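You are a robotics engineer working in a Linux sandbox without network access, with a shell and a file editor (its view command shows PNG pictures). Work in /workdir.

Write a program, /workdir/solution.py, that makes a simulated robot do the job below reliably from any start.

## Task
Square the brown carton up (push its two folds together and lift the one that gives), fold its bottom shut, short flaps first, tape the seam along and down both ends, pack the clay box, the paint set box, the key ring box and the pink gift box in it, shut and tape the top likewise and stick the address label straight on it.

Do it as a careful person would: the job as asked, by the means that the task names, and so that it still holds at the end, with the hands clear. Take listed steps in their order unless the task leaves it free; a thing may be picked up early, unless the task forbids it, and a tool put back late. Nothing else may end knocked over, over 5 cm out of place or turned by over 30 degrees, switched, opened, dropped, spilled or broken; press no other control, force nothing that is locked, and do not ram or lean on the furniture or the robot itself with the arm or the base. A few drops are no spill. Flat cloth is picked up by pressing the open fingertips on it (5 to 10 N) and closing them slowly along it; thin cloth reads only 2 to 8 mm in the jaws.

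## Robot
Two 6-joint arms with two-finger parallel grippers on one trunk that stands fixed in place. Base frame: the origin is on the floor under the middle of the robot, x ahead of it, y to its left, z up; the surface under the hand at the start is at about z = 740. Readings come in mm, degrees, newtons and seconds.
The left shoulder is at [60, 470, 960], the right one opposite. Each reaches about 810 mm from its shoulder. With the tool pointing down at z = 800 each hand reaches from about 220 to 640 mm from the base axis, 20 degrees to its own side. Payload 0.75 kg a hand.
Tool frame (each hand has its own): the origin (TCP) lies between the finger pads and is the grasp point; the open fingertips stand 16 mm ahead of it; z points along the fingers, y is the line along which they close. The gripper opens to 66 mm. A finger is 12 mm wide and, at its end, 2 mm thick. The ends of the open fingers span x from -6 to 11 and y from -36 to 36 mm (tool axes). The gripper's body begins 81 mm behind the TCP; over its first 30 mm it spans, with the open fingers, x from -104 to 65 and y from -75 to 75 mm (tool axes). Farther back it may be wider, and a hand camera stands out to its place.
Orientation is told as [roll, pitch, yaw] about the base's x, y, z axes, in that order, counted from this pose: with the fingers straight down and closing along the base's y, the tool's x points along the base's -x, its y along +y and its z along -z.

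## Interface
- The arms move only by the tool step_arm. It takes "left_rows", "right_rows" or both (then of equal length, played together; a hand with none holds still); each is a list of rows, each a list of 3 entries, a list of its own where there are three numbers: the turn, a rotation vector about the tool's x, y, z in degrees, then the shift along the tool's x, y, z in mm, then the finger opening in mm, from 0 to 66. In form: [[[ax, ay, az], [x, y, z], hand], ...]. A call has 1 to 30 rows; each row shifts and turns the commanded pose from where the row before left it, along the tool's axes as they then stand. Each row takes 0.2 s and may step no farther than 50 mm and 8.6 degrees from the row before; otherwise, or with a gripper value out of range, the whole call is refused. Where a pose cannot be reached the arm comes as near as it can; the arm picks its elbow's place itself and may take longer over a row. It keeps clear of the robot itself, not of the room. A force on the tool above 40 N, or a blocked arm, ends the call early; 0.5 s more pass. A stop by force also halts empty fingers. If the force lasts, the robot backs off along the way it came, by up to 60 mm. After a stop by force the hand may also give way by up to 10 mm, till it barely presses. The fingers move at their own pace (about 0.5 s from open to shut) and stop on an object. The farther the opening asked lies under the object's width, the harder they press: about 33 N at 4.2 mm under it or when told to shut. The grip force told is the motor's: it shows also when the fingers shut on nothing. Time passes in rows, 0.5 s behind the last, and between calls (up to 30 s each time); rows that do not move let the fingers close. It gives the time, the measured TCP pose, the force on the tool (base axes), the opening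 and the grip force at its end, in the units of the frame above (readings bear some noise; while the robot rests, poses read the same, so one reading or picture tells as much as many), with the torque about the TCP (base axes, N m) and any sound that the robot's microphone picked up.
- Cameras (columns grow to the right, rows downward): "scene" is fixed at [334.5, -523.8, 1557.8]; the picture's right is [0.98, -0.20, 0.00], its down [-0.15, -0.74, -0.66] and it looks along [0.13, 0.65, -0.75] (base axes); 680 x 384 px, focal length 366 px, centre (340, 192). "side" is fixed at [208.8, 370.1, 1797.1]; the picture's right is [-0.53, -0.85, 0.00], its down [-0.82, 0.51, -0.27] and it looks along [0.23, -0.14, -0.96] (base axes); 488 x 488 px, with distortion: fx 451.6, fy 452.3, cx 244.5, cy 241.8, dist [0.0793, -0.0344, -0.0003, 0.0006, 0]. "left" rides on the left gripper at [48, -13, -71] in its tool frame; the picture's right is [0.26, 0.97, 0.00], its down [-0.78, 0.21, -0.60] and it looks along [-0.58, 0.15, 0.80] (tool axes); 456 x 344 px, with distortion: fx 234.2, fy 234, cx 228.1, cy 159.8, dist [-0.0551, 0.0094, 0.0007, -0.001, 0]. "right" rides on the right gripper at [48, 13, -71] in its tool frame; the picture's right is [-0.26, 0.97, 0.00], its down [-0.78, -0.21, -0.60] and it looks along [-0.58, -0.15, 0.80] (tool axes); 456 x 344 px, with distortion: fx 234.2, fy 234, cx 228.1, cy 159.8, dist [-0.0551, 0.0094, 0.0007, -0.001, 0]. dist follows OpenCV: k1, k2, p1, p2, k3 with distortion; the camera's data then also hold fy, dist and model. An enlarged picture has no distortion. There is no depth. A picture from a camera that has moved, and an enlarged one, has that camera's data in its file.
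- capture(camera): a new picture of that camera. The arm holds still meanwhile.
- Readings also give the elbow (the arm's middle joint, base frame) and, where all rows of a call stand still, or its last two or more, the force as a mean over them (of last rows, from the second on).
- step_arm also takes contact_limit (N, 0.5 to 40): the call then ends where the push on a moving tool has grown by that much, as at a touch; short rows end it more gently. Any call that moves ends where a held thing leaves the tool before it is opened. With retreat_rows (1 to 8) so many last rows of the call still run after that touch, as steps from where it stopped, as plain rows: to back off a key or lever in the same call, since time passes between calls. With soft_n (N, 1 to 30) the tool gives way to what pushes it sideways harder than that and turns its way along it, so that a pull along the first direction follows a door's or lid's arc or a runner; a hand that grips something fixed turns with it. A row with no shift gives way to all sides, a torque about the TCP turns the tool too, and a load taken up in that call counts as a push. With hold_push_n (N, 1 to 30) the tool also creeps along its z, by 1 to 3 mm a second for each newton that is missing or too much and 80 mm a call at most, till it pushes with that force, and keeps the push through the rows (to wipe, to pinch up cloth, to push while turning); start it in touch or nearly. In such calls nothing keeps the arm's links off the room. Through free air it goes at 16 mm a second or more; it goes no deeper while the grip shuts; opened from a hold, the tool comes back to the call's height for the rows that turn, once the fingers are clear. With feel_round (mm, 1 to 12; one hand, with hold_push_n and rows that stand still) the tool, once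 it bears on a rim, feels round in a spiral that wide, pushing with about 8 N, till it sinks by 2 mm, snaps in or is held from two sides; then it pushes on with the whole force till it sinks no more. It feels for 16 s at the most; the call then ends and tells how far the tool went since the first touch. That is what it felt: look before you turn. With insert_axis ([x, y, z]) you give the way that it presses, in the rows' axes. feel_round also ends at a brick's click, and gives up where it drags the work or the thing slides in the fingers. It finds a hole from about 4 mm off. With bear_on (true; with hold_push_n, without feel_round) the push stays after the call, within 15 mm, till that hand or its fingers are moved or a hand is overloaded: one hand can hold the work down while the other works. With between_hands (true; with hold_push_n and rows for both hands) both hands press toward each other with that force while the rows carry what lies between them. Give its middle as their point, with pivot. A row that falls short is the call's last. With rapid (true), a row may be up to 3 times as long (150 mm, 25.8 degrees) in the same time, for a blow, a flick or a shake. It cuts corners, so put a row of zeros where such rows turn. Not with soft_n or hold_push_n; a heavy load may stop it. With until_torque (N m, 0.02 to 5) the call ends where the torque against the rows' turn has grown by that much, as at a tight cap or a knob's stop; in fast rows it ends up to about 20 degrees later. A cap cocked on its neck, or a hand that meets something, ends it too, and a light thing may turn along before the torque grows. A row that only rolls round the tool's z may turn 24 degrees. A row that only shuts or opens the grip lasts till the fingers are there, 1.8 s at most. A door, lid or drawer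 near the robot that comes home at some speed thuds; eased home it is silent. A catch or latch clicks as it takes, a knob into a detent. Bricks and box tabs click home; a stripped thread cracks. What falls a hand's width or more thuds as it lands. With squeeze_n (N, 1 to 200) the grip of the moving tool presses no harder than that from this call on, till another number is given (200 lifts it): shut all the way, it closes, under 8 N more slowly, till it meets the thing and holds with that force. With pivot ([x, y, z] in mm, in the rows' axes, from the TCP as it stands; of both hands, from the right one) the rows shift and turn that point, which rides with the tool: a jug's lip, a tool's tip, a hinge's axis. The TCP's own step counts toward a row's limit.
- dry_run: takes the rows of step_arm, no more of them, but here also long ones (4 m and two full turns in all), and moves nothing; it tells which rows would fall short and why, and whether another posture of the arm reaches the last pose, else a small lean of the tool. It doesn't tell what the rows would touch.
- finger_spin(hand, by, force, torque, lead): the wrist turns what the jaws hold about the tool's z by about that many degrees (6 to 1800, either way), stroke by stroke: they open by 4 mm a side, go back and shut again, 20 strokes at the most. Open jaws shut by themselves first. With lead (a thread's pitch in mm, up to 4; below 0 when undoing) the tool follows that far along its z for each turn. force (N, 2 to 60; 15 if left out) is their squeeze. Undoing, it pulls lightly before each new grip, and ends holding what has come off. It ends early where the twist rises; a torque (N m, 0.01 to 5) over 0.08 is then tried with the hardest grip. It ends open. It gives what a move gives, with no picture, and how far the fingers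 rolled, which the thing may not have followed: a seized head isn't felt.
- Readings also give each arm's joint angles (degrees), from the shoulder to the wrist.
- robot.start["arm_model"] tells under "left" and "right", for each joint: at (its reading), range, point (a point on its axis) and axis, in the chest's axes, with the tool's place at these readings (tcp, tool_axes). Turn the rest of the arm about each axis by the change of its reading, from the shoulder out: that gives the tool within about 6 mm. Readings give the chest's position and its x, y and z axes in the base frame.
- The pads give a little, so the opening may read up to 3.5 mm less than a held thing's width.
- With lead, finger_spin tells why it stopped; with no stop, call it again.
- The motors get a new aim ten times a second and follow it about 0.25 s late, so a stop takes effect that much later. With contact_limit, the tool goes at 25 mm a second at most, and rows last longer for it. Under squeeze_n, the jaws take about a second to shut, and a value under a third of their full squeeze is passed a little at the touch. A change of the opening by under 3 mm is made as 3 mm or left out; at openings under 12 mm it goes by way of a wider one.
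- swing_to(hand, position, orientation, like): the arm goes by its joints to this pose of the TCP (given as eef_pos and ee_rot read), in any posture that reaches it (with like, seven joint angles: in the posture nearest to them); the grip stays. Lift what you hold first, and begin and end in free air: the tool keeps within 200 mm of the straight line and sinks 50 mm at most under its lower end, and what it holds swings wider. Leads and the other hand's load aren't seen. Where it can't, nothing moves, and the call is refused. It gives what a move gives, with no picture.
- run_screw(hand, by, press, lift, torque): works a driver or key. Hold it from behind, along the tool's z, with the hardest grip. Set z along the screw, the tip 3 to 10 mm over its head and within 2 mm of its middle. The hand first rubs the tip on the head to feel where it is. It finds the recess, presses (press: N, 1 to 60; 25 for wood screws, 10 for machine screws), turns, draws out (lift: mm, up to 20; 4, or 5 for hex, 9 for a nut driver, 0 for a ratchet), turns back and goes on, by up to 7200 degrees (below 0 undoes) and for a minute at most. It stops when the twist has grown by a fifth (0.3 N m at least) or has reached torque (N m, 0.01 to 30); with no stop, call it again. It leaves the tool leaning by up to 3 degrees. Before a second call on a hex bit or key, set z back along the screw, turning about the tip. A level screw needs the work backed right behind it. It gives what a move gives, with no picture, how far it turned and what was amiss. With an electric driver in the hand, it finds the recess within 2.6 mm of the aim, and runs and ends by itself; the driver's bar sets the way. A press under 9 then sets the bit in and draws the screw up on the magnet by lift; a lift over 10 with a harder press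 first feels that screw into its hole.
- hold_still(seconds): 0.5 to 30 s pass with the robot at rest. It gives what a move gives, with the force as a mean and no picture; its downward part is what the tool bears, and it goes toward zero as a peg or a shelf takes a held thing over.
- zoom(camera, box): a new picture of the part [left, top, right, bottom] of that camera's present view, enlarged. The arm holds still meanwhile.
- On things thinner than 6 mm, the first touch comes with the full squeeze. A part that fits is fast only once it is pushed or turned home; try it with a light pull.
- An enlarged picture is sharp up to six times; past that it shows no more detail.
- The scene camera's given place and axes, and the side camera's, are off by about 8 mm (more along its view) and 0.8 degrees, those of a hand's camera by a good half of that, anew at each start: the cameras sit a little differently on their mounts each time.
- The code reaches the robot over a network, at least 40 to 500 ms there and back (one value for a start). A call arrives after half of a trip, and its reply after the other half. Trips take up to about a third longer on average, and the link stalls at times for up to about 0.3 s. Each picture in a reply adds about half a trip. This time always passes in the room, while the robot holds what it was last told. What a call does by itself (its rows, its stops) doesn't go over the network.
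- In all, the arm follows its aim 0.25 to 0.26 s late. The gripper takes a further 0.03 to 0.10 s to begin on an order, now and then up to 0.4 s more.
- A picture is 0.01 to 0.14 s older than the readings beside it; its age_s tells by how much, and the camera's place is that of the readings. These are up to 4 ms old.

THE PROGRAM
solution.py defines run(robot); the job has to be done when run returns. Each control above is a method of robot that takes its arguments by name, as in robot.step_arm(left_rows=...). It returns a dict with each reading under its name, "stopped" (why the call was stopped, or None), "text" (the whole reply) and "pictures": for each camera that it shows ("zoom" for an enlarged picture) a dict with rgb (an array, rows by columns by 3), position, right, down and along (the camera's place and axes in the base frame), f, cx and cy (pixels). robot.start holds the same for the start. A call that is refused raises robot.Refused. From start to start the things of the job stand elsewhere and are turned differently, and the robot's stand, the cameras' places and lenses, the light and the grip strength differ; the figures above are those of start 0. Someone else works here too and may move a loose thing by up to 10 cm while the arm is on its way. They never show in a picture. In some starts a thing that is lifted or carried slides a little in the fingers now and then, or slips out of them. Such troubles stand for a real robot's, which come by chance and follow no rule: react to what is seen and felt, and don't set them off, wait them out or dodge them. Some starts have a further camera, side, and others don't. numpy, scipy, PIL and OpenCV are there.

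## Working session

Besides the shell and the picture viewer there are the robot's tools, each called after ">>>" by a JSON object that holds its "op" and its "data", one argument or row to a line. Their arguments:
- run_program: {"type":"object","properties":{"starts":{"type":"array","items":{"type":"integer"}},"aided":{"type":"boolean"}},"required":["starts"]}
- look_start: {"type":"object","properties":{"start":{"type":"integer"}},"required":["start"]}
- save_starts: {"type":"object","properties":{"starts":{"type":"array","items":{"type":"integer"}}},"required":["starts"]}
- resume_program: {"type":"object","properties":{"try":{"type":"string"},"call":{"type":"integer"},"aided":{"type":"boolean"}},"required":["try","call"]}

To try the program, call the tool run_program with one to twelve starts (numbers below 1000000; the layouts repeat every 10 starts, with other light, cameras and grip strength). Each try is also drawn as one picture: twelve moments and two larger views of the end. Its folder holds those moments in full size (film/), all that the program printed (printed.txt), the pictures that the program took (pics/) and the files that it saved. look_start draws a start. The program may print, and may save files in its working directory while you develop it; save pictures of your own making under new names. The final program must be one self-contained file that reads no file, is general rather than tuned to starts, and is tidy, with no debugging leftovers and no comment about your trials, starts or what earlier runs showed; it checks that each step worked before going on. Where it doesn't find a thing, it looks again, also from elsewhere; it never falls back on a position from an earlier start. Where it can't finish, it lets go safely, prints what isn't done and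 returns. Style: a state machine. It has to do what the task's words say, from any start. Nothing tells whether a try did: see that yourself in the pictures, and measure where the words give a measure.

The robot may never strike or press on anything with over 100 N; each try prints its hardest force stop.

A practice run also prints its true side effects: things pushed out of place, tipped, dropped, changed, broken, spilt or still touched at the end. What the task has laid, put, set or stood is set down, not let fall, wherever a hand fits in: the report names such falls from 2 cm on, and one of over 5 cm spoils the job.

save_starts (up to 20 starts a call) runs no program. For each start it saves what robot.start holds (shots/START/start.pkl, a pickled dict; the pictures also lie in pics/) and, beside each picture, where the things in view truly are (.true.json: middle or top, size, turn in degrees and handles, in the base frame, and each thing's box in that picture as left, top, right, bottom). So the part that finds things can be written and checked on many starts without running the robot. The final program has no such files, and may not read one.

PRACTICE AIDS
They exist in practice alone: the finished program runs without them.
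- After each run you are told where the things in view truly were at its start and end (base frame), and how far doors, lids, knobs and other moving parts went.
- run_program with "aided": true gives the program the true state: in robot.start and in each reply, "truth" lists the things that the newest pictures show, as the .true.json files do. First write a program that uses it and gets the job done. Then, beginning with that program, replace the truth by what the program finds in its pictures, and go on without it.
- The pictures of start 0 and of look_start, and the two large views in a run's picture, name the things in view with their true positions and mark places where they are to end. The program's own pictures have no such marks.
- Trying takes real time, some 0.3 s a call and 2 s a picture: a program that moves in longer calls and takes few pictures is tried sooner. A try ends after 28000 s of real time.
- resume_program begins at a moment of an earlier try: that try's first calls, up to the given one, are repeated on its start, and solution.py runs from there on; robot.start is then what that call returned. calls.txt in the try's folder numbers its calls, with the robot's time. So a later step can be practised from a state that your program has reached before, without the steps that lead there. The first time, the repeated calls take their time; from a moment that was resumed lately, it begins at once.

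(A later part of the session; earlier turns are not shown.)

```bash
cd /workdir/dev/src; cat c_plan.py d_see.py
```

```text
# ---------------------------------------------------------------------------------------------------- planning

TABLE = 740.
STAND = Block((0, 0, 435), (400, 1400, 800))
ROOM = [Block((1000, 0, TABLE - 40), (1600, 1600, 80)), STAND,
        Block((755, 350, 873), (230, 420, 270)), Block((500, 780, 1000), (2000, 260, 2000))]


def lattice(low, high, step=14):
    """Points on the edges of a block."""
    ticks = [np.linspace(a, b, int((b - a) / step) + 2) for a, b in zip(low, high)]
    points = np.stack(np.meshgrid(*ticks), -1).reshape(-1, 3)
    return points[((points == low) | (points == high)).sum(1) >= 2]


FINGER = np.array([(x, y, 16 - length) for length in (0, 8, 16, 26, 36, 48, 61, 74, 88) for k in [min(1, length / 62)]
                   for x in np.linspace(-6 - 20 * k, 6 + 28 * k, 3) for y in (0, 2 + 27 * k)])
PALM = np.vstack([lattice((-30, -76, -100), (22, 76, -72)), lattice((-104, -27, -135), (-30, 27, -88)),
                  lattice((38, -25, -87), (62, 25, -61)), lattice((-35, -35, -225), (38, 35, -100), 22)])


def fingers(jaw):
    return [(FINGER + Y * jaw / 2) * vec(1, sign, 1) for sign in (1, -1)]


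def clearance(pose, blocks, behind=0):
    """Least distance of the blocks from the hand, leaving out the first `behind` mm of the fingers."""
    points = np.vstack(fingers(pose.jaw) + [PALM])
    points = points[points[:, 2] <= 16 - behind] @ pose.R.T + pose.p
    return min(block.distance(points).min() for block in blocks)


def arm_balls(side, q, jaw, held):
    """Centres and radii of balls that wrap an arm and what it holds, and its wrist."""
    _, elbow, wrist, R = chain(side, q)
    hand = [(2 * k, sign * (jaw / 2 + 1 + 4.2 * k), 12 - 19 * k, 7 + 7.5 * k)
            for sign in (-1, 1) for k in (0, .5, 1, 1.7, 2.4, 3.2)]
    hand += [(-4, y, -88, 29) for y in (-56, -28, 0, 28, 56)] + [(0, 0, z, 44) for z in (-125, -165, -205)]
    hand += [(-80, 0, -112, 36), (-48, 0, -108, 33), (50, -10, -74, 22), (50, 10, -74, 22)]
    hand = np.vstack([hand, held])
    links = np.vstack([np.linspace(wrist, elbow, 8)[1:], np.linspace(elbow, SHOULDER[side], 7)[1:-1]])
    centres = np.vstack([(hand[:, :3] + Z * HAND) @ R.T + wrist, links])
    return centres, np.append(hand[:, 3], np.full(len(links), 42.)), wrist


class Space:
    """The joint space of one arm among blocks and the other arm."""

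    def __init__(self, arm, other, blocks, jaw):
        self.arm, self.jaw = arm, jaw
        self.other = arm_balls(other.side, other.posture, other.jaw, other.held)
        self.centres, self.turns, self.halves = (np.array([getattr(b, k) for b in blocks])
                                                 for k in ('centre', 'R', 'half'))

    def room(self, q):
        centres, radii, wrist = arm_balls(self.arm.side, q, self.jaw, self.arm.held)
        over_stand = wrist[0] < 265 and wrist[2] < 912
        if joint_margin(q - self.arm.offset) < 2 or not 20 < q[2] < 170 or abs(q[4]) < 12 or over_stand:
            return -1e3
        d = np.abs((centres - self.centres[:, None]) @ self.turns) - self.halves[:, None]
        d = norm(np.maximum(d, 0), axis=-1) + np.minimum(d.max(-1), 0)
        apart = norm(centres[:, None] - self.other[0], axis=-1) - self.other[1] - 10
        return min((d - radii).min(), (apart - radii[:, None]).min())

    def way(self, start, end, gap=22):
        """Postures from start to end with free straight moves between them, found by two random trees."""
        ends = [(q, self.room(q)) for q in (start, end)]

        def free(a, b):
            steps = np.linspace(a, b, 2 + int(np.abs(b - a) @ vec(10, 10, 7, 4, 4, 2) / 22))[1:]
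            return all(self.room(q) > min([gap] + [room - 2 + np.abs(q - e).max() * (.8 if room > -1e3 else 60)
                                                   for e, room in ends])
                       for k in (4, 2, 6, 0, 1, 3, 5, 7) for q in steps[k::8])

        def branch(tree, q):
            return min(tree, key=lambda way: np.abs(way[-1] - q).sum())

        if free(start, end):
            return [start, end]
        random, trees = np.random.default_rng(0), [[[start]], [[end]]]
        for i in range(1500):
            q = start + (end - start) * random.random() - vec(0, 12, 6, 0, 0, 0)
            q += random.normal(size=6) * vec(14, 18, 22, 16, 18, 16) * (1 + i / 300)
            mine = branch(trees[i % 2], q)
            q = mine[-1] + (q - mine[-1]) * min(1, (6 + 30 * random.random()) / np.abs(q - mine[-1]).max())
            if not free(mine[-1], q):
                continue
            trees[i % 2].append(mine + [q])
            theirs = branch(trees[1 - i % 2], q)
            if free(q, theirs[-1]):
                way = (mine + [q] + theirs[::-1])[::-1 if i % 2 else 1]
                kept = [0]
                while kept[-1] < len(way) - 1:
                    j = kept[-1]
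                    kept.append(next(k for k in range(len(way) - 1, j, -1) if k == j + 1 or free(way[j], way[k])))
                return [way[k] for k in kept]
        raise Unreachable(f'no free way for the {self.arm.side} arm')


def joint_path(arm, way, jaw, step=42, turn=7.5):
    """Poses, one a row, along straight lines in joint space."""
    path = []
    for a, b in zip(way, way[1:]):
        probes = [arm.at(q) for q in np.linspace(a, b, 9)]
        rows = 8 * max(max(norm(u.p - v.p) / step, norm(rotvec(u.R.T @ v.R)) / turn) for u, v in zip(probes, probes[1:]))
        rows = math.ceil(max(rows, np.abs(b - a).max() / 12, 1))
        path += [arm.at(q).having(jaw=jaw, push=ZERO) for q in np.linspace(a, b, rows + 1)[1:]]
    return path


# ------------------------------------------------------------------------------------------------------ vision
# A shape is an array of solids. A solid is a slanted block: a corner and the three edges that leave it.

CORNERS = np.array([[i, j, k] for i in (0, 1) for j in (0, 1) for k in (0, 1)], float)
EDGES = np.array([(a, b) for a in CORNERS for b in CORNERS if (b - a).sum() == 1 and (b >= a).all()])


def solid(low, high):
    return np.vstack([low, np.diag(np.subtract(high, low))]).astype(float)


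def posed(shape, origin, R):
    shape = np.asarray(shape) @ R.T
    shape[:, 0] += origin
    return shape


def points_of(shape, which, where):
    return shape[which, 0] + np.einsum('nk,nkd->nd', where, shape[which, 1:])


def struck(shape, eye, points):
    """Whether the ray from the eye through each point meets the shape."""
    inverses = np.linalg.inv(shape[:, 1:])
    start = np.einsum('sd,sdk->sk', eye - shape[:, 0], inverses)[:, None]
    along = (points - eye) @ inverses + 1e-12
    a, b = -start / along, (1 - start) / along
    near, far = np.minimum(a, b).max(2), np.maximum(a, b).min(2)
    return ((near < far) & (far > 0)).any(0)


def outline(shape, eye, step):
    """Points of the shape's outline as seen from the eye: solid, place in it, outward direction."""
    which, where, along = [], [], []
    for i, block in enumerate(shape):
        for a, b in EDGES:
            edge = (b - a) @ block[1:]
            count = int(norm(edge) / step)
            if count:
                which.append(np.full(count, i))
                where.append(a + np.outer((np.arange(count) + .5) / count, b - a))
                along.append(np.tile(edge, (count, 1)))
    which, where = np.concatenate(which), np.vstack(where)
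    points = points_of(shape, which, where)
    out = np.cross(np.vstack(along), points - eye)
    out /= norm(out, axis=1)[:, None] + 1e-9
    ahead, behind = (struck(shape, eye, points + out * .3 * sign) | struck(shape, eye, points + out * 4 * sign)
                     for sign in (1, -1))
    rim = ahead != behind
    return which[rim], where[rim], np.where(ahead[:, None], -out, out)[rim]


def ramp(value, low, high):
    return np.clip((value - low) / (high - low), 0, 1)


class View:
    """A picture with its camera's place, and its colours balanced on what is grey in it."""

    def __init__(self, camera, picture):
        self.camera = camera
        self.focus = vec(picture['f'], picture.get('fy', picture['f']))
        self.centre = vec(picture['cx'], picture['cy'])
        self.lens = picture.get('dist')
        u, _, v = np.linalg.svd(np.column_stack([picture[k] for k in ('right', 'down', 'along')]))
        self.told = self.pose = Pose(np.array(picture['position'], float), u @ v)
        rgb = cv2.GaussianBlur(picture['rgb'].astype(np.float32), (0, 0), .7) + 1
        sample = rgb[::4, ::4].reshape(-1, 3)
        share = sample / sample.sum(1, keepdims=True)
        grey = (np.ptp(share, axis=1) < .085) & (sample.mean(1) > 60) & (sample.max(1) < 245)
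        if grey.mean() > .05:
            rgb /= 3 * np.median(share[grey], 0).astype(np.float32)
        self.light = rgb.mean(2)
        self.red, self.green, self.blue = np.moveaxis(rgb / (3 * self.light[..., None]), 2, 0)
        self.blind = np.zeros(self.light.shape, np.uint8)
        self.ground = np.median(sample.mean(1)[sample.mean(1) > 60])
        self.inks = {}

    def project(self, points, pose=None):
        pose = pose or self.pose
        v = (points - pose.p) @ pose.R
        xy = v[..., :2] / np.maximum(v[..., 2:], 1)
        if self.lens is not None:
            k1, k2, p1, p2, k3 = self.lens
            r2 = np.minimum((xy ** 2).sum(-1, keepdims=True), 3)
            skew = 2 * (xy[..., :1] * p2 + xy[..., 1:] * p1)
            xy = xy * (1 + r2 * (k1 + r2 * (k2 + r2 * k3)) + skew) + r2 * vec(p2, p1)
        return xy * self.focus + self.centre

    def on_plane(self, pixels, z):
        """Where the rays through these pixels come to the height z."""
        K = np.array([[self.focus[0], 0, self.centre[0]], [0, self.focus[1], self.centre[1]], [0, 0, 1]])
        xy = cv2.undistortPoints(np.asarray(pixels, float).reshape(-1, 1, 2), K, self.lens).reshape(-1, 2)
        rays = np.column_stack([xy, np.ones(len(xy))]) @ self.pose.R.T
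        return self.pose.p + rays * ((z - self.pose.p[2]) / np.minimum(rays[:, 2:], -1e-6))

    def cover(self, points):
        """Blind the part of the picture behind the hull of these points."""
        points = points[(points - self.pose.p) @ self.pose.R[:, 2] > 8]
        if len(points) > 2:
            cv2.fillConvexPoly(self.blind, cv2.convexHull(np.clip(self.project(points), -4e3, 4e3).astype(np.int32)), 1)

    def ink(self, colour):
        """How well each pixel has the colour, from 0 to 1; not a number where that cannot be told."""
        if colour not in self.inks:
            self.inks[colour] = np.where(self.blind, np.nan, colour(self)).astype(np.float32)
        return self.inks[colour]

    def sample(self, colour, pixels):
        flat = (pixels - .5).astype(np.float32).reshape(len(pixels), -1, 2)
        ink = cv2.remap(self.ink(colour), flat[..., 0], flat[..., 1], cv2.INTER_LINEAR, borderValue=np.nan)
        return ink.reshape(pixels.shape[:-1])

    def edges(self, shape, colour, reach, step):
        """For the outline's points: the colour's nearest border within `reach` mm across the outline."""
        which, where, out = outline(shape, self.pose.p, step)
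        points = points_of(shape, which, where)
        pixels = self.project(points)
        across = self.project(points + out) - pixels
        scale = norm(across, axis=1) + 1e-9
        across /= scale[:, None]
        pace = max(.5, reach * np.median(scale) / 40) if len(points) else 1
        span = int(max(reach * np.median(scale), 2.5) / pace) if len(points) else 1
        offsets = np.arange(-span - 6, span + 7) * pace
        seen = np.isfinite(self.sample(colour, pixels[:, None] + offsets[[span, span + 12], None] * across[:, None])).all(1)
        ink = self.sample(colour, pixels[:, None] + offsets[:, None] * across[:, None])
        drop = np.nan_to_num((ink[:, 3:-9] - ink[:, 9:-3]) * (ink[:, 12:] < .45) * (ink[:, :-12] > .4))
        offsets = offsets[6:-6]
        best = (drop * np.exp(-.5 * (offsets / offsets[-1]) ** 2)).argmax(1)
        peak = drop[np.arange(len(drop)), best]
        weights = np.maximum(drop - .5 * peak[:, None], 0) * (np.abs(np.arange(len(offsets)) - best[:, None]) < 6)
        borders = pixels + across * ((weights @ offsets) / (weights.sum(1) + 1e-9))[:, None]
        found = peak > .3
        return Edges(which[found], where[found], borders[found], (across / scale[:, None])[found], (seen | found).sum())


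class Edges(NamedTuple):
    which: np.ndarray
    where: np.ndarray
    pixels: np.ndarray
    across: np.ndarray  # mm outward for a pixel to the right and one down
    expected: int


class Fit(NamedTuple):
    x: np.ndarray
    doubt: np.ndarray  # how far off each number may be
    share: float  # of the outline in view, the part that lies on a border of the colour
    count: int  # the number of outline points in that part


def kraft(view):
    warm = view.red - view.blue
    return np.where((view.light < 52) & (warm < .1), np.nan, ramp(warm, .02, .14))


def search(views, model, starts, colour, reach, pace):
    """The best of the starts, each shifted in its first two numbers (x, y) over a grid."""
    ticks = np.arange(-int(reach / pace), int(reach / pace) + 1) * pace
    shifts = np.stack(np.meshgrid(ticks, ticks, [0.]), -1).reshape(-1, 1, 3)
    best = (-np.inf, None)
    for x in starts:
        shape, score = model(x), 0
        for view in views:
            which, where, out = outline(shape, view.pose.p, 2 * pace)
            points = points_of(shape, which, where) + shifts
            inside, outside = (view.sample(colour, view.project(points + out * sign * pace)) for sign in (-1, 1))
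            score = score + np.nansum(inside - .5, 1) + np.nansum(.5 - outside, 1) + np.nansum(inside * (1 - outside), 1)
        i = int(np.argmax(score))
        if score[i] > best[0]:
            best = (score[i], x + np.append(shifts[i, 0, :2], np.zeros(len(x) - 2)))
    return best[1]


def fit(views, model, x, spread, colour, reaches=(16, 9, 5, 3, 3), step=7, cameras=None, marks=None):
    """Lay the outline of model(x) on the colour's borders in all views, starting from x, which may be off by spread.

    With cameras(x), x moves the cameras too; marks() then gives further misses to make small."""
    x, spread = np.array(x, float), np.array(spread, float)
    likely = x.copy()
    cameras = cameras or (lambda _: [view.pose for view in views])

    def misses(x):
        shape = model(x)
        return np.concatenate([((view.project(points_of(shape, e.which, e.where), pose) - e.pixels) * e.across).sum(1)
                               for view, pose, e in zip(views, cameras(x), edges)] + ([marks()] if marks else []))

    for reach in reaches:
        for view, pose in zip(views, cameras(x)):
            view.pose = pose
        edges = [view.edges(model(x), colour, reach, step) for view in views]
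        miss, noise = misses(x), max(.6, reach / 5)
        slopes = np.column_stack([(misses(x + h) - miss) / 1e-3 for h in np.diag(spread * 1e-3)])
        change, pull = np.zeros(len(x)), (likely - x) / spread
        for loose in (4, 2, 1, 1, 1):
            weights = 1 / (1 + ((miss + slopes @ change) / (noise * loose)) ** 2) ** 1.5 / (3 * noise) ** 2
            normal = slopes.T @ (slopes * weights[:, None]) + np.eye(len(x))
            change = np.linalg.solve(normal, pull - slopes.T @ (weights * miss))
        x += change * spread
    for view, pose in zip(views, cameras(x)):
        view.pose = pose
    count = int((np.abs(misses(x)[:sum(len(e.which) for e in edges)]) < 2).sum())
    doubt = np.sqrt(np.diag(np.linalg.inv(normal))) * spread
    return Fit(x, doubt, count / max(1, sum(e.expected for e in edges)), count)


# ------------------------------------------------------------------------------------------ the things' shapes

LENGTH, WIDTH, CARD, FLAP = 220., 150., 3.5, 75.  # the carton inside, its card, its flaps
HINGES = (47., 50.5)  # of the short and the long flaps, from the middle of the walls


def tube(skew, upper=(0, 0, 0, 0), lower=(0, 0, 0, 0)):
    """The carton round the middle of its front wall, with x toward its left end, y out of that wall, z along the tube.

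    `skew` is 90 when it is square; the flaps (left, back, right, front) are folded inward by the angles given."""
    side = WIDTH * vec(-cos(skew), -sin(skew), 0)
    corners = [X * LENGTH / 2, X * LENGTH / 2 + side, side - X * LENGTH / 2, -X * LENGTH / 2]
    shape = []
    for i, corner in enumerate(corners):
        run, hinge = corners[(i + 1) % 4] - corner, HINGES[i % 2]
        along = unit(run)
        out = vec(-along[1], along[0], 0)
        shape.append((corner - Z * hinge, run, Z * 2 * hinge, out * CARD))
        for up, fold in ((Z, upper[i]), (-Z, lower[i])):
            face = (out * cos(fold) + up * sin(fold)) * CARD
            shape.append((corner + along * 3 + up * hinge + (out * CARD - face) / 2, run - along * 6,
                          (up * cos(fold) - out * sin(fold)) * FLAP, face))
    return np.array(shape)


LYING, UPTURNED, UPRIGHT = 'lying', 'upturned', 'upright'
WAIST = {UPTURNED: TABLE + 126, UPRIGHT: TABLE + 52.5}


class Carton:
    """Where the carton is and how it is folded.

    x, y: the middle of its plan or, while it lies, of the wall that it lies on. t points along its length to the left
    end, w across it to the back. The flaps are the upper ones (left, back, right, front), folded inward."""

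    def __init__(self, stance, x, y, heading, skew=90., *flaps):
        self.stance, self.heading, self.skew, self.flaps = stance, heading, skew, flaps or (0, 0, 0, 0)
        self.numbers = vec(x, y, heading, skew, *self.flaps)
        self.centre, self.t, self.w = vec(x, y, 0), rot(Z, heading) @ X, rot(Z, heading) @ -Y
        if stance != LYING:
            self.short_hinge, self.long_hinge = (WAIST[stance] + hinge for hinge in HINGES)
            self.top = self.long_hinge + 2

    def point(self, s, w, z):
        return self.centre + self.t * s + self.w * w + Z * z

    def folded(self, *flaps, skew=90.):
        return Carton(self.stance, *self.numbers[:3], skew, *flaps)

    def toward(self, other, share):
        return Carton(self.stance, *(self.numbers + (other.numbers - self.numbers) * share))

    @property
    def shape(self):
        if self.stance == LYING:
            return posed(tube(self.skew), self.point(0, 0, TABLE + CARD), np.column_stack([self.t, -Z, -self.w]))
        origin = self.point(WIDTH / 2 * cos(self.skew), -WIDTH / 2 * sin(self.skew), WAIST[self.stance])
        return posed(tube(self.skew, self.flaps, [90 * (self.stance == UPRIGHT)] * 4), origin, rot(Z, self.heading))

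    @property
    def block(self):
        return bounds(self.shape, self.heading)


def bounds(shape, yaw):
    """The upright block round a shape, down to the table."""
    corners = (shape[:, :1] + CORNERS @ shape[:, 1:]).reshape(-1, 3) @ rot(Z, yaw)
    low, high = np.append(corners[:, :2].min(0), TABLE), corners.max(0)
    return Block(rot(Z, yaw) @ (low + high) / 2, high - low, yaw)


def lying_carton(x):
    return Carton(LYING, *x).shape


def green_over(view):
    return view.green - (view.red + view.blue) / 2


def blue(view):
    return ramp(view.blue - view.red, .03, .11)


def green(view):
    return ramp(green_over(view), .025, .07)


def pink(view):
    warm = view.red - view.blue
    return ramp(-green_over(view) - .2 * warm, .015, .04) * ramp(warm, 0, .04)


def red(view):
    return ramp(view.red - view.green - .6 * (view.green - view.blue), .12, .26)


def white(view):
    return ramp(view.light / view.ground, 1.2, 1.6) * ramp(-np.abs(green_over(view)), -.05, -.03) * (1 - blue(view))


def white_and_orange(view):
    warm = view.red - view.blue
    return np.maximum(white(view), ramp(-green_over(view), .01, .035) * ramp(warm, .17, .22) * (1 - pink(view)))


def disc(centre, radius):
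    bar = [solid((-radius, -.2 * radius, -1), (radius, .2 * radius, 0))]
    return np.vstack([posed(bar, centre, rot(Z, angle)) for angle in np.arange(0, 180, 22.5)])


def box(size):
    return np.array([solid(vec(*size) * vec(-.5, -.5, 0), vec(*size) * vec(.5, .5, 1))])


class Kind(NamedTuple):
    """A thing that lies flat: its shape in its colour, the height of its origin, and the headings it may have."""
    shape: np.ndarray
    colour: object
    height: float
    headings: range

    def at(self, x):
        """x: the origin's x and y, the heading, the origin's height."""
        return posed(self.shape, vec(x[0], x[1], x[3]), rot(Z, x[2]))


CLAY, PAINT, KEYS, GIFT = 'clay box', 'paint set box', 'key ring box', 'pink gift box'
LABEL, GUN, BOARD = 'address label', 'tape gun', 'board'
SIZES = {CLAY: (100, 50, 32), PAINT: (105, 40, 28), KEYS: (62, 44, 24), GIFT: (50, 50, 36), LABEL: (114, 76, .5)}
KINDS = {name: Kind(box(SIZES[name]), colour, TABLE + 9, range(0, 180, 12))
         for name, colour in ((PAINT, blue), (KEYS, green), (GIFT, pink))}
KINDS[CLAY] = Kind(np.array([solid((-50, -25, 31), (50, 25, 32))]), white_and_orange, TABLE + 9, range(0, 180, 12))
KINDS[BOARD] = Kind(box((330, 200, 9)), kraft, TABLE, range(0, 180, 6))
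KINDS[LABEL] = Kind(box(SIZES[LABEL]), white, TABLE + 75, range(-60, 61, 10))
# The gun's frame: the origin in the roller, x from the handle toward the roller, y toward the roll.
KINDS[GUN] = Kind(np.vstack([[solid((-294, 22.5, -13.5), (-169, 43.5, 13.5))], disc(vec(-108.5, 59.5, 25), 37)]),
                  red, TABLE + 29, range(-60, 61, 6))


def locate(views, name, near, reach):
    """Find a thing within reach of a point."""
    kind = KINDS[name]
    x = search(views, kind.at, [vec(*near[:2], a, kind.height) for a in kind.headings], kind.colour, reach, 7)
    return fit(views, kind.at, x, (15, 15, 12, 3), kind.colour, (12, 8, 5, 3, 3), step=5)


def room_taken(name, x):
    """The block that a thing takes up; the label's includes its feeder."""
    whole = {LABEL: [solid((-57, -60, 0), (86, 60, 1))], GUN: [solid((-295, -12, 0), (12, 113, 29))]}
    return bounds(posed(whole.get(name, KINDS[name].shape), vec(x[0], x[1], x[3]), rot(Z, x[2])), x[2])
```

```bash
cd /workdir/dev/src; cat e_rig.py f_hands.py
```

```text
# --------------------------------------------------------------------------------------- the robot as a whole

PARKED = {side: Pose(vec(330, -MIRROR[side] * 440, 1060), DOWN, 66) for side in SIDES}
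TIP_CORNERS = np.array([(8, 32.4, 16), (8, -32.4, 16)])


def nudged(pose, error):
    """The pose turned and shifted along its own axes by six numbers."""
    return Pose(pose.p + pose.R @ error[3:], pose.R @ from_rotvec(error[:3]))


class Rig(Arms):
    """The arms with their cameras and with what they know to be in the way."""

    def __init__(self, robot):
        super().__init__(robot)
        start = robot.start
        self.fixed = {name: View(name, picture) for name, picture in start['pictures'].items() if name not in SIDES}
        self.camera_error = {name: np.zeros(6) for name in start['pictures']}
        self.mount = {}
        for side in SIDES:
            R = Rotation.from_euler('xyz', start[side + '_ee_rot'], degrees=True).as_matrix() @ DOWN
            camera = View(side, start['pictures'][side]).told
            self.mount[side] = Pose(R.T @ (camera.p - start[side + '_eef_pos']), R.T @ camera.R)
        self.obstacles = {}

    def blocks(self, but=()):
        return ROOM + [block for name, block in self.obstacles.items() if name not in but]

    def space(self, side, jaw):
        return Space(self.arm[side], self.arm[OTHER[side]], self.blocks(), jaw)

    def go_posture(self, side, q, jaw=None, step=42, turn=7.5):
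        """Go through free air to a posture with the wrist bent as it is now."""
        arm = self.arm[side]
        jaw = arm.jaw if jaw is None else jaw
        for tries_left in (2, 1, 0):
            try:
                if arm.adrift:
                    self.swing(side, arm.posture)
                way = self.space(side, max(jaw, arm.jaw)).way(arm.posture, q)
                return self.play({side: joint_path(arm, way, jaw, step, turn)})
            except Stopped:
                if not tries_left:
                    raise
                step, turn = step / 2, turn / 1.5

    def go(self, side, pose, **pace):
        arm = self.arm[side]
        postures = arm.postures(pose, bent=arm.posture[4], margin=2)
        if not postures:
            raise Unreachable(f'the {side} hand cannot reach {pose.p.round()}')
        self.go_posture(side, postures[0], pose.jaw, **pace)

    def camera_pose(self, view):
        """Where the view's camera truly was."""
        pose = view.told
        if view.camera in SIDES:
            arm, mount = self.arm[view.camera], self.mount[view.camera]
            tool = arm.at(view.reading + arm.offset)
            pose = Pose(tool.p + tool.R @ mount.p, tool.R @ mount.R)
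        return nudged(pose, self.camera_error[view.camera])

    def prepared(self, view):
        """The view with its camera put right and the robot's own parts blinded out."""
        if view.camera in SIDES:
            arm, mount = self.arm[view.camera], self.mount[view.camera]
            R = view.told.R @ mount.R.T
            view.reading = nearest(inverse(arm.side, Pose(view.told.p - R @ mount.p, R)) or [arm.reading], arm.reading)
        view.pose = self.camera_pose(view)
        for arm in self.arm.values():
            pose = arm.pose
            halo = vec(1, 1, 1) * (2 * CORNERS - 1)[:, None] * (1.5 if arm.side == view.camera else 4)
            for finger in fingers(arm.opening):
                view.cover((finger + halo).reshape(-1, 3) @ pose.R.T + pose.p)
            if arm.side != view.camera:
                centres, radii, _ = arm_balls(arm.side, arm.q, arm.opening, arm.held)
                ring = np.array([view.pose.R @ vec(cos(a), sin(a), 0) for a in range(0, 360, 30)])
                for centre, radius in zip(centres[12:], radii[12:]):
                    view.cover(centre + ring * (radius + 3))
        return view

    def picture(self, camera):
        return self.prepared(View(camera, self.call('capture', camera=camera)['pictures'][camera]))

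    def close_ups(self, point, size):
        """Enlarged pictures of the fixed cameras round a point, from those that have it in view."""
        views = []
        for name, whole in self.fixed.items():
            pose = self.camera_pose(whole)
            middle, corner = whole.project(point, pose), whole.light.shape[::-1]
            half = whole.focus[0] * size / 2 / norm(point - pose.p)
            if (middle > 0).all() and (middle < corner).all():
                box = np.concatenate([np.maximum(middle - half, 0), np.minimum(middle + half, corner)])
                reply = self.call('zoom', camera=name, box=[int(v) for v in box])
                views.append(self.prepared(View(name, reply['pictures']['zoom'])))
        return views

    def viewpoint(self, side, point, bearing, slope, spin, distance):
        """The pose whose camera sees the point from this bearing and slope, a little above its picture's middle."""
        gaze = -(rot(Z, bearing) @ vec(cos(slope), 0, sin(slope)))
        camera = axes_zy(gaze, rot(Z, bearing) @ -X + Z * 1e-3) @ rot(Z, spin) @ rot(X, -13)
        R = camera @ self.mount[side].R.T
        return Pose(point - gaze * distance - R @ self.mount[side].p, R, 66)

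    def look(self, side, point, bearing, slope, distance):
        """A picture of the point by the hand's camera, from as near the given side as the arm can get; or none."""
        arm, space = self.arm[side], self.space(side, 66)
        for turned in (0, 20, -20, 45, -45):
            poses = [self.viewpoint(side, point, bearing + turned, slope, spin, distance) for spin in range(-180, 180, 15)]
            postures = [q for pose in poses for q in arm.postures(pose, 1, 10) if q[2] > 45 and space.room(q) > 25]
            if postures:
                self.go_posture(side, nearest(postures, arm.postures(PARKED[side], 1)[0]), 66)
                return [self.picture(side)]
        return []

    def park(self, *sides):
        for side in sides:
            self.go(side, PARKED[side])

    def fingertips(self, side, views):
        """Pixels of the open fingertips' corners. The fingers are what stays dark in all of a hand's pictures."""
        bright = cv2.resize(np.max([view.light for view in views], 0), None, fx=4, fy=4, interpolation=cv2.INTER_CUBIC)
        pixels = []
        for corner in TIP_CORNERS:
            tip, root = views[0].project(np.array([corner, corner * vec(0, 1.4, -1.2)]), self.mount[side])
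            window = np.mgrid[-130:130, -130:130].reshape(2, -1).T + (tip * 4).astype(int)
            light = bright[window[:, 1], window[:, 0]]
            dark = (window[light < np.percentile(light, 5) + 28] + .5) / 4
            ahead = dark @ unit(tip - root)
            pixels.append(dark[ahead > ahead.max() - .5].mean(0))
        return np.array(pixels)

    def fit_errors(self, views, carton):
        """Fit the errors of the arms and the cameras, together with the place of the flat carton."""
        own = {side: [view for view in views if view.camera == side] for side in SIDES}
        tips = {side: self.fingertips(side, own[side]) for side in SIDES}

        def cameras(x):
            self.left.offset, self.left.seat, self.right.offset, self.right.seat, *errors = x[3:].reshape(-1, 6)
            self.camera_error = dict(zip(self.camera_error, errors))
            return [self.camera_pose(view) for view in views]

        def marks():
            misses = [own[side][0].project(TIP_CORNERS, nudged(self.mount[side], self.camera_error[side])) - tips[side]
                      for side in SIDES]
            return np.tile(np.ravel(misses) * .4, 30)

        spread = np.concatenate([(30, 30, 3)] + [(1, 1, 1, 2.5, 2.5, 3), (.4, .4, .01, 5, 4, 3)] * 2 + [
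            (.35, .35, .35, 4, 4, 5) if name in SIDES else (.8, .8, .8, 8, 8, 12) for name in self.camera_error])
        result = fit(views, lambda x: lying_carton((*x[:3], 2)), np.append(carton[:3], np.zeros(len(spread) - 3)),
                     spread, kraft, (45, 35, 25, 16, 10, 6, 4, 3), cameras=cameras, marks=marks)
        for arm in self.arm.values():
            arm.adopt()
        return result


# ------------------------------------------------------------------------------ where the hands go on the carton

def raised(side, pose, height, lean=15):
    """The pose with its fingertips higher, leaning toward the shoulder to stay in reach."""
    tip = pose.p + pose.R @ TIP
    return placed(tip + Z * height, rot(np.cross(Z, SHOULDER[side] - tip), lean) @ pose.R, pose.jaw, ZERO)


def pressers(carton, push, lift=0, came_from=None):
    """Both hands' open fingertips on the flat carton; they lean into the way that they have come."""
    R, poses = rot(Z, carton.heading - 90) @ DOWN, []
    for s in (30, -180):
        way = carton.point(s, 0, 0) - (came_from or carton).point(s, 0, 0)
        poses.append(placed(carton.point(s, 0, TABLE + 9 + lift), R, 66, way * 4 / max(norm(way), 8) - Z * push))
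    return poses


def chisels(carton, angle, aside, off=0., lifts=(0., 0.), effort=1.):
    """The left fingers, shut, at the fold on the table; one right finger in the notch of the fold that rises."""
    def by_angle(angles, values):
        return np.interp(angle, angles, values)

    square = rot(Z, carton.heading - 90)
    along = carton.t * by_angle((20, 35, 60, 90, 104, 115), (25, 13, 9, 4, 3, 0)) * effort
    down = Z * by_angle((15, 35, 60, 90, 130), (0, 3, 9, 14, 12)) * effort
    notch = carton.point(-LENGTH / 2 - WIDTH * cos(angle) - 1.5 * sin(angle) - off, aside,
                         TABLE + CARD + WIDTH * sin(angle) + lifts[1])
    return (placed(carton.point(LENGTH / 2 + off, aside, TABLE + 1.5 + lifts[0]),
                   square @ rot(X, -by_angle((65, 100), (28, 41))) @ DOWN, 0, -along, spot=(0, -2, 16)),
            placed(notch, square @ rot(X, by_angle((8, 45, 90), (15, 40, 45))) @ DOWN, 66, along - down,
                   spot=(0, -33, 16)))


def opening_path(flat, goal, aside, angles):
    """The chisels at each angle, while the carton is taken from where it lay to the goal."""
    return [chisels(flat.toward(goal, ramp(angle, 20, 60)), angle, aside) for angle in angles]


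def on_flap(hinge, out, angle, radius, off):
    """A point `off` outside a flap that is folded inward by the angle; `out` is its wall's outward direction."""
    return hinge + out * (off * cos(angle) - radius * sin(angle)) + Z * (radius * cos(angle) + off * sin(angle))


def end_holders(carton, skew, jaw):
    """Both hands round the short flaps, their tips on the end walls, which they turn to the skew."""
    R = rot(Z, skew - 90) @ axes_zx(leaning(-carton.w, 13), -carton.w)
    return [placed(carton.point(end * (LENGTH + CARD) / 2, 0, carton.short_hinge - 6), R, jaw) for end in (1, -1)]


def straddlers(carton, inside, depth, jaw=66):
    """Both hands astride the end walls, their middles `inside` them and their tips `depth` under the hinges."""
    R = axes_zx(leaning(-carton.w, 13), -carton.w)
    return [placed(carton.point(end * (LENGTH / 2 - inside), 18, carton.short_hinge - depth), R, jaw) for end in (1, -1)]


def folders(carton, angle, radius=50, off=0, push=0):
    """Both hands' shut fingertips on the long flaps."""
    lean = np.interp(angle, (0, 90), (29, 42))
    poses = []
    for side in (1, -1):
        out = carton.w * side
        R = axes_zy(leaning(carton.t * side, 25) * cos(lean) - out * sin(lean), carton.w)
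        point = on_flap(carton.point(-15, 76.75 * side, carton.long_hinge), out, angle, radius, off + 5.5)
        poses.append(placed(point, R, 0, -push * (out * cos(angle) + Z * sin(angle))))
    return poses


def seam_holder(carton, aside, height, push=0):
    """The open left hand with a fingertip on each long flap."""
    return placed(carton.point(42, aside, carton.top + height), axes_zx(leaning(carton.t, 35), carton.t), 66, -Z * push)
```

```bash
cd /workdir/dev/src; cat g_job.py z_run.py; cd ..; cat mk.sh wrap.py wrap2.py
```

```text
# ----------------------------------------------------------------------------------------------------- the job

CARTON = 'carton'
BOXES = (CLAY, PAINT, GIFT, KEYS)
SIGHTS = ((120, 40, 90), (180, 40, 120), (200, 40, -120), (60, 55, 30), (100, 40, -90), (140, 40, -60),
          (140, 40, -30), (80, 40, 90), (80, 40, 120))  # bearing, slope and spin of the left camera in calibrating


def check(condition, complaint):
    if not condition:
        raise Trouble(complaint)


class Job(Rig):
    """Each state does one step, checks it and returns the next state."""

    def __init__(self, robot):
        super().__init__(robot)
        self.carton = None
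        self.place = {}  # of the things: x, y, heading, height
        self.tries = 0  # how often the present step has failed
        self.aside = 0  # how far from the middle of the folds the hands take the flat carton
        self.front = None  # the table reaches at least this near to the robot

    # ---- knowing where things are

    def expect(self, carton):
        self.carton = carton
        self.obstacles[CARTON] = carton.block

    def note(self, name, x):
        self.place[name] = x
        self.obstacles[name] = room_taken(name, x)

    def find(self, name, side, near, reach, views=(), distance=330):
        """Find a thing in the views given; look again from other sides until it is plain to see."""
        views = list(views)
        for bearing, slope in ((180, 85), (200, 55), (140, 60), (250, 65), (100, 70), (None, None)):
            if views:
                result = locate(views, name, near, reach)
                if result.share > .6 and result.count > 45 and result.doubt[:2].max() < 2:
                    return self.note(name, result.x)
                if result.share > .4:
                    near = result.x
            if slope:
                views += self.look(side, vec(*near[:2], KINDS[name].height), bearing * -MIRROR[side], slope, distance)
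        raise Trouble(f'the {name} is not to be seen')

    def see_carton(self, *others, sides=SIDES):
        """Measure the carton, which is as expected or like one of the others, though perhaps shifted."""
        stance = self.carton.stance
        middle = self.carton.block.centre + Z * self.carton.block.half[2] / 2
        spread = (15, 15, 8, 10, .1, .1, .1, .1) if stance == LYING else (15, 15, 8, 8, 20, 20, 20, 20)

        def model(x):
            return Carton(stance, *x).shape

        views = []
        for bearing, slope in ((125, 62), (170, 50), (85, 50)):
            for side in sides:
                views += self.look(side, middle, bearing * -MIRROR[side], slope, 390)
            views += self.close_ups(middle, 520)
            starts = [carton.numbers + np.eye(8)[2] * turn for carton in (self.carton, *others) for turn in (0, -8, 8, -18, 18)]
            result = fit(views, model, search(views, model, starts, kraft, 130, 9), spread, kraft, (16, 12, 8, 5, 3, 3))
            if result.share > .5 and result.doubt[:2].max() < 2:
                self.expect(Carton(stance, *result.x))
                return self.carton
        raise Trouble('the carton is not to be seen')

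    # ---- getting ready

    def calibrate(self):
        self.obstacles = {'things': Block((500, 0, TABLE + 40), (500, 1300, 90))}
        self.park(*SIDES)
        views = [self.picture(name) for name in self.fixed]
        ahead = (SHOULDER[LEFT] + SHOULDER[RIGHT]) / 2 + vec(370, 100, 0)
        x = search(views, lying_carton, [vec(*ahead[:2], a, 2) for a in range(60, 121, 6)], kraft, 160, 13)
        x = fit(views, lying_carton, x, (30, 30, 8, .01), kraft, (20, 12, 8, 6)).x
        middle = Carton(LYING, *x).block.centre
        views = self.close_ups(middle, 520)
        for side in SIDES:
            m = -MIRROR[side]
            for bearing, slope, spin in SIGHTS:
                try:
                    self.go(side, self.viewpoint(side, middle + Y * 15 * m, bearing * m, slope, spin * m, 400))
                except Unreachable:
                    continue
                views.append(self.picture(side))
            self.park(side)
        result = self.fit_errors(views, x)
        check(result.share > .75, 'the pictures of the flat carton do not agree')
        self.expect(Carton(LYING, *result.x[:3], 2))
        return self.survey

    def survey(self):
        for side, names, y in ((LEFT, BOXES + (BOARD,), 420), (RIGHT, (LABEL, GUN), -340)):
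            middle = vec(self.carton.centre[0] + 20, y, TABLE + 30)
            views = []
            for along, bearing in ((-70, 180), (70, 180), (0, 230)):
                views += self.look(side, middle + Y * along, bearing * -MIRROR[side], 85 - abs(bearing - 180) / 2, 370)
            for name in names:
                self.find(name, side, middle + X * 130 * (name == GUN), 190, views)
            self.park(side)
        del self.obstacles['things']
        self.front = max(self.place[GUN][0] - 295, self.carton.centre[0] - 130)
        return self.slide

    # ---- squaring up

    def elbow_room(self, pairs):
        blocks = [block for name, block in self.obstacles.items() if name not in (CARTON, GUN)]
        return min(clearance(pose, blocks) for pair in pairs for pose in pair)

    def opened_place(self, aside):
        """Where the carton is to lie once it is open."""
        places = [Carton(LYING, max(395, self.front + 90), self.place[LABEL][1] + dy, 90, 2) for dy in range(270, 229, -8)]
        return max(places, key=lambda place: min(14, self.elbow_room(chisels(place, a, aside) for a in (60, 100))))

    def room_to_open(self, flat, goal, aside):
        """How far the card and both hands stay from all else if the carton is squared up from this place."""
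        rim = flat.block.centre + lattice(-flat.block.half, flat.block.half, 25) @ flat.block.R.T
        return min([self.elbow_room(opening_path(flat, goal, aside, (2, 20, 35)) + [chisels(flat, 2, aside, 7)])]
                   + [block.distance(rim).min() + 4 for block in self.blocks(but=(CARTON, GUN))[1:]])

    def slide(self):
        """Drag the flat carton to where both hands have room at its folds."""
        flat = self.see_carton(*[self.carton.folded(skew=skew) for skew in (2, 25, 50, 75)])
        if flat.skew > 55:
            return self.stand_up
        opened = {aside: self.opened_place(aside) for aside in (0, -15, -30)}

        def room(place, aside):
            return self.room_to_open(place, opened[aside], aside)

        self.aside = max(opened, key=lambda aside: min(room(flat, aside), 10) + aside / 30)
        if room(flat, self.aside) > 5:
            return self.square
        places = [(Carton(LYING, x, flat.centre[1] + dy, turn, 2), aside) for aside in (0, -30) for turn in (82, 90, 98)
                  for x in np.arange(max(345, self.front + 30), flat.centre[0] + 15, 12) for dy in range(-36, 37, 9)]
        goal, aside = max(places, key=lambda place: min(room(*place), 16)
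                          - norm((place[0].numbers - flat.numbers)[:3] * (1, 1, 2)) / 60)
        if room(goal, aside) < room(flat, self.aside) + 3:
            return self.square
        for side, pose in zip(SIDES, pressers(flat, 0, 45)):
            self.go(side, pose)
        self.move_both(pressers(flat, 0, 8), pressers(flat, 10), step=8)
        self.move_both(pressers(flat.toward(goal, .1), 10, 0, flat), pressers(goal, 10, 0, flat), step=5, turn=1)
        self.move_both(pressers(goal, 0, 3), pressers(goal, 0, 60), step=12)
        self.expect(goal)
        return self.slide

    def square(self):
        """Push the folds together, lift the one that gives, and bend the walls past square so that they stay open."""
        flat, goal, aside = self.carton, self.opened_place(self.aside), self.aside
        lifts = vec(0, (-.4, -1.6, .8)[self.tries % 3])  # the walls part only if the tips bear near the hinges

        def span():
            return norm(self.left.point((0, -2, 16)) - self.right.point((0, -33, 16)))

        def let_go(complaint):
            self.move_both(chisels(flat, 2, aside, 2, lifts, 0), chisels(flat, 2, aside, 6, lifts + 60, 0), step=8)
            raise Trouble(complaint)

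        for side, pose in zip(SIDES, chisels(flat, 2, aside, 6, lifts + 60, 0)):
            self.go(side, pose)
        self.move_both(chisels(flat, 2, aside, 6, lifts + 12, 0), step=12)
        self.settle(*SIDES)
        self.move_both(chisels(flat, 2, aside, 6, lifts, 0), step=4)
        self.settle(RIGHT, within=.8)
        self.move_both(chisels(flat, 2, aside, -2.5, lifts, 0), chisels(flat, 2, aside, -2.5, lifts, .3), step=2)
        if span() < LENGTH + WIDTH - 7:
            let_go('a fingertip has missed its fold')
        self.move_both(chisels(flat, 2, aside, 0, lifts))
        closed = span()
        self.move_both(*[chisels(flat, angle, aside, 0, lifts) for angle in (2.5, 3, 3.5, *range(4, 22))])
        if closed < LENGTH + WIDTH - 12 or not 3 < closed - span() < 16:
            self.move_both(*[chisels(flat, angle, aside, 0, lifts, .3 + angle / 60) for angle in range(20, 1, -2)])
            let_go('the walls did not part')
        self.move_both(*opening_path(flat, goal, aside, np.arange(22, 102, 2.5)))
        self.shift(LEFT, goal.t * 12 + Z * 12, goal.t * 30 + Z * 60, goal.t * 70 + Z * 70, step=12)
        self.move(RIGHT, *[chisels(goal, angle, aside)[1] for angle in (*range(104, 121, 4), *range(116, 99, -4))])
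        self.move(RIGHT, *[chisels(goal, angle, aside, 2, (0, -3), 0)[1] for angle in range(96, 71, -3)], step=4)
        self.shift(RIGHT, Z * 50 - goal.t * 40)
        self.expect(goal.folded(skew=77))
        return self.slide

    def stand_up(self):
        """Pinch the top wall by its bottom flap and tip the tube on end, bottom up."""
        lying = self.carton
        goal = Carton(UPTURNED, max(385, self.front + 60), 32, 108, 74)
        start = lying.point(70 - WIDTH * cos(lying.skew), -47, TABLE + CARD + WIDTH * sin(lying.skew) + CARD / 2)
        end = goal.point(70 - WIDTH / 2 * cos(goal.skew), WIDTH / 2 * sin(goal.skew) + CARD / 2, goal.short_hinge - 1)

        def hand(point, pitch, jaw, carton=lying):
            return placed(point, axes_zx(carton.w * cos(pitch) - Z * sin(pitch), carton.t), jaw)

        self.park(RIGHT)
        self.go(LEFT, hand(start - lying.w * 110 + Z * 60, 18, 44))
        self.move(LEFT, *[hand(start - lying.w * back, pitch, 44) for back, pitch in ((95, 18), (22, 15), (0, 7))], step=12)
        self.grip(LEFT, 0)
        check(1 < self.left.opening < 8, 'the wall is not between the fingers')
        path = []
        for share in np.linspace(0, 1, 18):
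            pitch = 7 + 83 * share
            point = (start + (end - start) * share) * (1, 1, 0) + Z * (TABLE + 14 + 172 * sin(pitch) + 150 * cos(pitch))
            path.append(hand(point, pitch, 0, lying.toward(goal, share)))
        self.move(LEFT, *path, step=12, turn=4)
        self.move(LEFT, hand(end, 90, 0, goal), step=4)
        self.grip(LEFT, 24)
        self.move(LEFT, hand(end + Z * 40, 90, 24, goal),
                  placed(end + Z * 100 + goal.t * 20, axes_zx(leaning(goal.t, 20), goal.t)), step=10)
        self.expect(goal)
        return self.true_up

    def true_up(self):
        """Twist the skewed tube past square, so that it springs back to nearly square."""
        carton = self.see_carton(self.carton.folded(skew=84))
        if carton.skew > 81:
            return self.crease
        for side, pose in zip(SIDES, end_holders(carton, carton.skew, 36)):
            self.go(side, raised(side, pose, 105))
        self.move_both([pose.shifted(Z * 60) for pose in end_holders(carton, carton.skew, 36)],
                       end_holders(carton, carton.skew, 36), *[end_holders(carton, carton.skew, 0)] * 3, step=12)
        check(all(1 < arm.opening < 8 for arm in self.arm.values()), 'an end wall is not between the fingers')
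        self.move_both(end_holders(carton, 112, 0), end_holders(carton, 90, 0), turn=3)
        out = [pose.shifted(Z * 60) for pose in end_holders(carton, 90, 36)]
        self.move_both(*[end_holders(carton, 90, 36)] * 3, out, [raised(*hand, 45) for hand in zip(SIDES, out)], step=12)
        self.expect(carton.folded(skew=84))
        return self.true_up

    # ---- folding an end shut

    def taping_place(self):
        label = self.place[LABEL]
        return Carton(self.carton.stance, max(420, self.front + 95), label[1] + 218, 141, *self.carton.numbers[3:])

    def crease(self):
        """Fold both short flaps right against their walls, so that they stay flat, and carry the carton to the tape."""
        carton, goal = self.carton, self.taping_place()
        for side, pose in zip(SIDES, straddlers(carton, -52, -55)):
            self.go(side, raised(side, pose, 50))
        way = ((-48, -55), (-38, -55), (-10, -48), (6, -30), (9, 0), (9, 32))
        self.move_both(*[straddlers(carton, inside, depth) for inside, depth in way], step=9)
        self.move_both(*[straddlers(carton, 4, 32, 0)] * 4)
        check(all(4.5 < arm.opening < 14 for arm in self.arm.values()), 'a short flap is not folded against its wall')
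        self.move_both(*[straddlers(carton.toward(goal, k), 4, 32 - 4 * (k < 1), 0) for k in np.linspace(0, 1, 9)],
                       step=9, turn=3)
        out = straddlers(goal, 9, -10)
        self.move_both(*[straddlers(goal, 9, 32)] * 3, out, [raised(*hand, 80, 20) for hand in zip(SIDES, out)], step=12)
        self.expect(goal.folded(100, carton.flaps[1], 100, carton.flaps[3]))
        return self.shut

    def shut(self):
        """Fold both long flaps down, and hand them over to the left hand alone."""
        carton = self.see_carton()
        first = min(carton.flaps[1], carton.flaps[3])
        ready = folders(carton, first - 17, 88) if first < -25 else folders(carton, first, 62, 24)
        for side, pose in zip(SIDES, ready):
            self.go(side, raised(side, pose, 50, 12))
        self.move_both(ready, step=12)
        self.move_both(folders(carton, first, 65 if first < -25 else 50, 4), step=6)
        self.move_both(*[folders(carton, angle, np.interp(angle, (-55, -24), (65, 50)), -2, min(9, 2 + (angle - first) / 4))
                         for angle in np.append(np.arange(first + 4, 90, 4), 92)])
        check(max(arm.point(TIP)[2] for arm in self.arm.values()) < carton.top + 9, 'the long flaps do not go down')
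        self.move(LEFT, *[folders(carton, angle)[0] for angle in range(85, 10, -10)])
        self.shift(LEFT, carton.w * 20 + Z * 35)
        self.expect(carton.folded(100, 40, 100, 90))
        carton = self.see_carton(sides=(LEFT,))
        self.go(LEFT, seam_holder(carton, 32, 88))
        self.move(LEFT, seam_holder(carton, 32, 43), seam_holder(carton, 10, 24, 5), seam_holder(carton, 0, 6, 9),
                  seam_holder(carton, 0, 2, 24), step=6)
        self.shift(RIGHT, ZERO, Z * 40 - carton.w * 60)
        self.expect(carton.folded(100, 90, 100, 90))
        check(self.left.point(TIP)[2] < carton.top + 8, 'the long flaps are not held shut')
        return self.fetch_gun

    def fetch_gun(self):
        return None


def run(robot):
    job = Job(robot)
    state = job.calibrate
    while state:
        state = state()
#!/bin/bash
cd /workdir/dev; cat src/*.py "$@" > ../solution.py


# ---- development wrapper ----
import pickle, os, sys, glob, time, traceback, io
np.set_printoptions(precision=1, suppress=True, linewidth=220)
class _U(pickle.Unpickler):
    def find_class(s, m, n): return globals()[n] if m == '_sol' else super().find_class(m, n)
import types
_m = types.ModuleType('_sol'); sys.modules['_sol'] = _m
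for _k, _v in list(globals().items()):
    if isinstance(_v, (type, types.FunctionType)) and getattr(_v, '__module__', None) == globals().get('__name__', 'builtins') or _k in ('Pose', 'Fit', 'Edges'):
        _v.__module__ = '_sol'; setattr(_m, _k, _v)
_D = dict(n=0, truth={}, seen=[], state='', k=0, t=0)
_log = open('log.txt', 'a')
def log(*a): print(_D['n'], *a, file=_log, flush=True)
_call = Arms.call
def _dev_call(s, name, **kw):
    _D['n'] += 1
    try: r = _call(s, name, **kw)
    except Trouble as e:
        log('!!', name, type(e).__name__, e, [(a.side[0], a.pose.p) for a in s.arm.values()]); _notes(s.reply); raise
    if 'time_s' in r: _D['t'] = r['time_s']; _notes(r)
    if r.get('pictures'):
        _D['pic'] = list(r['pictures'].values())[0]; _D['seen'] = r.get('truth', [])
        for t in _D['seen']: _D['truth'][t['name']] = t
    return r
def _notes(r):
    for ln in r['text'].split('\n'):
        if not ln.startswith(('left_', 'right_', 'time_s', 'chest', 'stops so far', 'right joints', 'left joints')) and ln != r['stopped']: log('  NOTE', ln[:200])
Arms.call = _dev_call
_prepared = Rig.prepared
def _dev_prepared(s, view):
    v = _prepared(s, view); v.n = _D['n']
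    if "pic" in _D and "DRY" not in os.environ:
        p = dict(_D['pic']); p['rgb'] = cv2.imencode('.png', p['rgb'])[1]
        with open('views.pkl', 'ab') as f:
            pickle.dump(dict(n=_D['n'], state=_D['state'], camera=v.camera, pic=p, pose=tuple(v.pose[:2]), blind=cv2.imencode('.png', v.blind)[1], truth=_D['seen'],
                             reply={k: x for k, x in s.reply.items() if k not in ('pictures', 'truth', 'text', 'arm_model')}, tool={h: tuple(a.pose[:2]) for h, a in s.arm.items()}), f)
    return v
Rig.prepared = _dev_prepared
def rep(rig, tag, *hs):
    for h in hs or SIDES:
        a = rig.arm[h]; log(tag, h[0], 'p', a.pose.p, 'err', a.pose.p-a.aim.p, 'F', rig.reply[h+'_force'], 'o', a.opening, 'q', a.q.round())

# ---- development driver ----
def _cart(c): return np.round(c.numbers, 1)
def _truth(*names):
    out = []
    for t in _D['seen']:
        n = t['name']
        if n == 'brown carton': out.append(f"C{t['centre']} y{t['yaw']} t{t['tilt']}")
        elif n.startswith('brown carton') and t.get('now'): out.append(''.join(w[0] for w in n.replace('back', 'Back').split()[2:])+'=%d' % t['now'])
        elif any(k in n for k in names) and 'centre' in t: out.append(f"{n[:9]}{t['centre']} y{t.get('yaw')} t{t.get('tilt')}")
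    return ' '.join(out)
_fit = fit
def fit(views, model, x, *a, **k):
    r = _fit(views, model, x, *a, **k); log('   fit', len(views), r.x[:8], 'doubt', r.doubt[:4], 'share %.2f' % r.share, r.count); return r
_see = Job.see_carton
def _dev_see(s, *a, **k):
    try: return _see(s, *a, **k)
    finally: log('   truth', _truth())
Job.see_carton = _dev_see
_note = Job.note
def _dev_note(s, name, x):
    t = _D['truth'].get({GUN: 'red tape gun', BOARD: 'order ware board'}.get(name, name), {}); log('   note', name, x, t.get('centre'), t.get('yaw')); return _note(s, name, x)
Job.note = _dev_note
_play = Arms.play
SLOW = {}
def _dev_play(s, paths, **k):
    n = SLOW.get(_D['state']); f = sys._getframe(1)
    if n and f.f_code.co_name != 'go_posture' and not k:
        count = max(map(len, paths.values()))
        for i in range(0, count, n):
            _dev_play1(s, {h: p[min(i, len(p)-1):i+n] for h, p in paths.items()})
            for cam in s.fixed: s.picture(cam) if cam == 'scene' else None
            log('      ', _truth()); s.close_ups(s.carton.block.centre+Z*80, 420)
    else: _dev_play1(s, paths, **k)
def _dev_play1(s, paths, **k):
    try: return _play(s, paths, **k)
    finally:
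        f = sys._getframe(1); names = []
        while f and f.f_code.co_name != _D['state']: names.append(f.f_code.co_name); f = f.f_back
        if 'go_posture' not in names:
            log('  L%d' % (f.f_lineno if f else 0), *['%s e%s o%.1f F%s q%s' % (h[0], (s.arm[h].pose.p-s.arm[h].aim.p), s.arm[h].opening, np.round(s.reply[h+'_force']).astype(int), s.arm[h].q[[2, 4]].round().astype(int)) for h in paths])
Arms.play = _dev_play

def _save(job, state):
    d = {k: v for k, v in job.__dict__.items() if k not in ('robot', 'reply')}
    pickle.dump((d, state, {k: v for k, v in _D.items() if k != 'pic'}), open('ck_%d_%s_%.1f.pkl' % (_D['n'], state, _D['t']), 'wb'))
def _begin(robot):
    if robot.start.get('time_s', 0) > 0:
        job = Job.__new__(Job); job.robot = robot; job.reply = robot.start; job.tries = 0
        fs = sorted(glob.glob('/workdir/runs/*/ck_*_%.1f.pkl' % robot.start['time_s']), key=os.path.getmtime)
        d, state, D = pickle.load(open(fs[-1], 'rb')); job.__dict__.update(d); _D.update(D); log('resumed', fs[-1])
        return job, getattr(job, state)
    job = Job(robot); pickle.dump(dict(robot.start), open('start.pkl', 'wb'))
    return job, job.calibrate
def run(robot):
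    job, state = _begin(robot); count = {}; last = None
    while state and state.__name__ != STOP:
        _D['state'] = name = state.__name__; count[name] = count.get(name, 0)+1; log('STATE', name, 't', _D['t'])
        if count[name] > (9 if name == 'slide' else 3): break
        if _D['n']: _save(job, name)
        try: state = state()
        except Exception as e:
            log('FAILED', name, repr(e), traceback.format_exc().split('\n')[-8:] if not isinstance(e, Trouble) else ''); print('FAILED', name, repr(e)[:90])
            if name == 'square' and ('part' in str(e) or 'missed' in str(e)): job.tries += 1; state = job.slide; continue
            break
    else:
        if state: _save(job, state.__name__)
    try:
        for cam in job.fixed: job.picture(cam); log('END', _truth('box', 'label', 'gun'))
        if job.carton: job.close_ups(job.carton.block.centre, 520)
    except Exception as e: log(repr(e))
    print('ended in', _D['state'])
STOP = None
```

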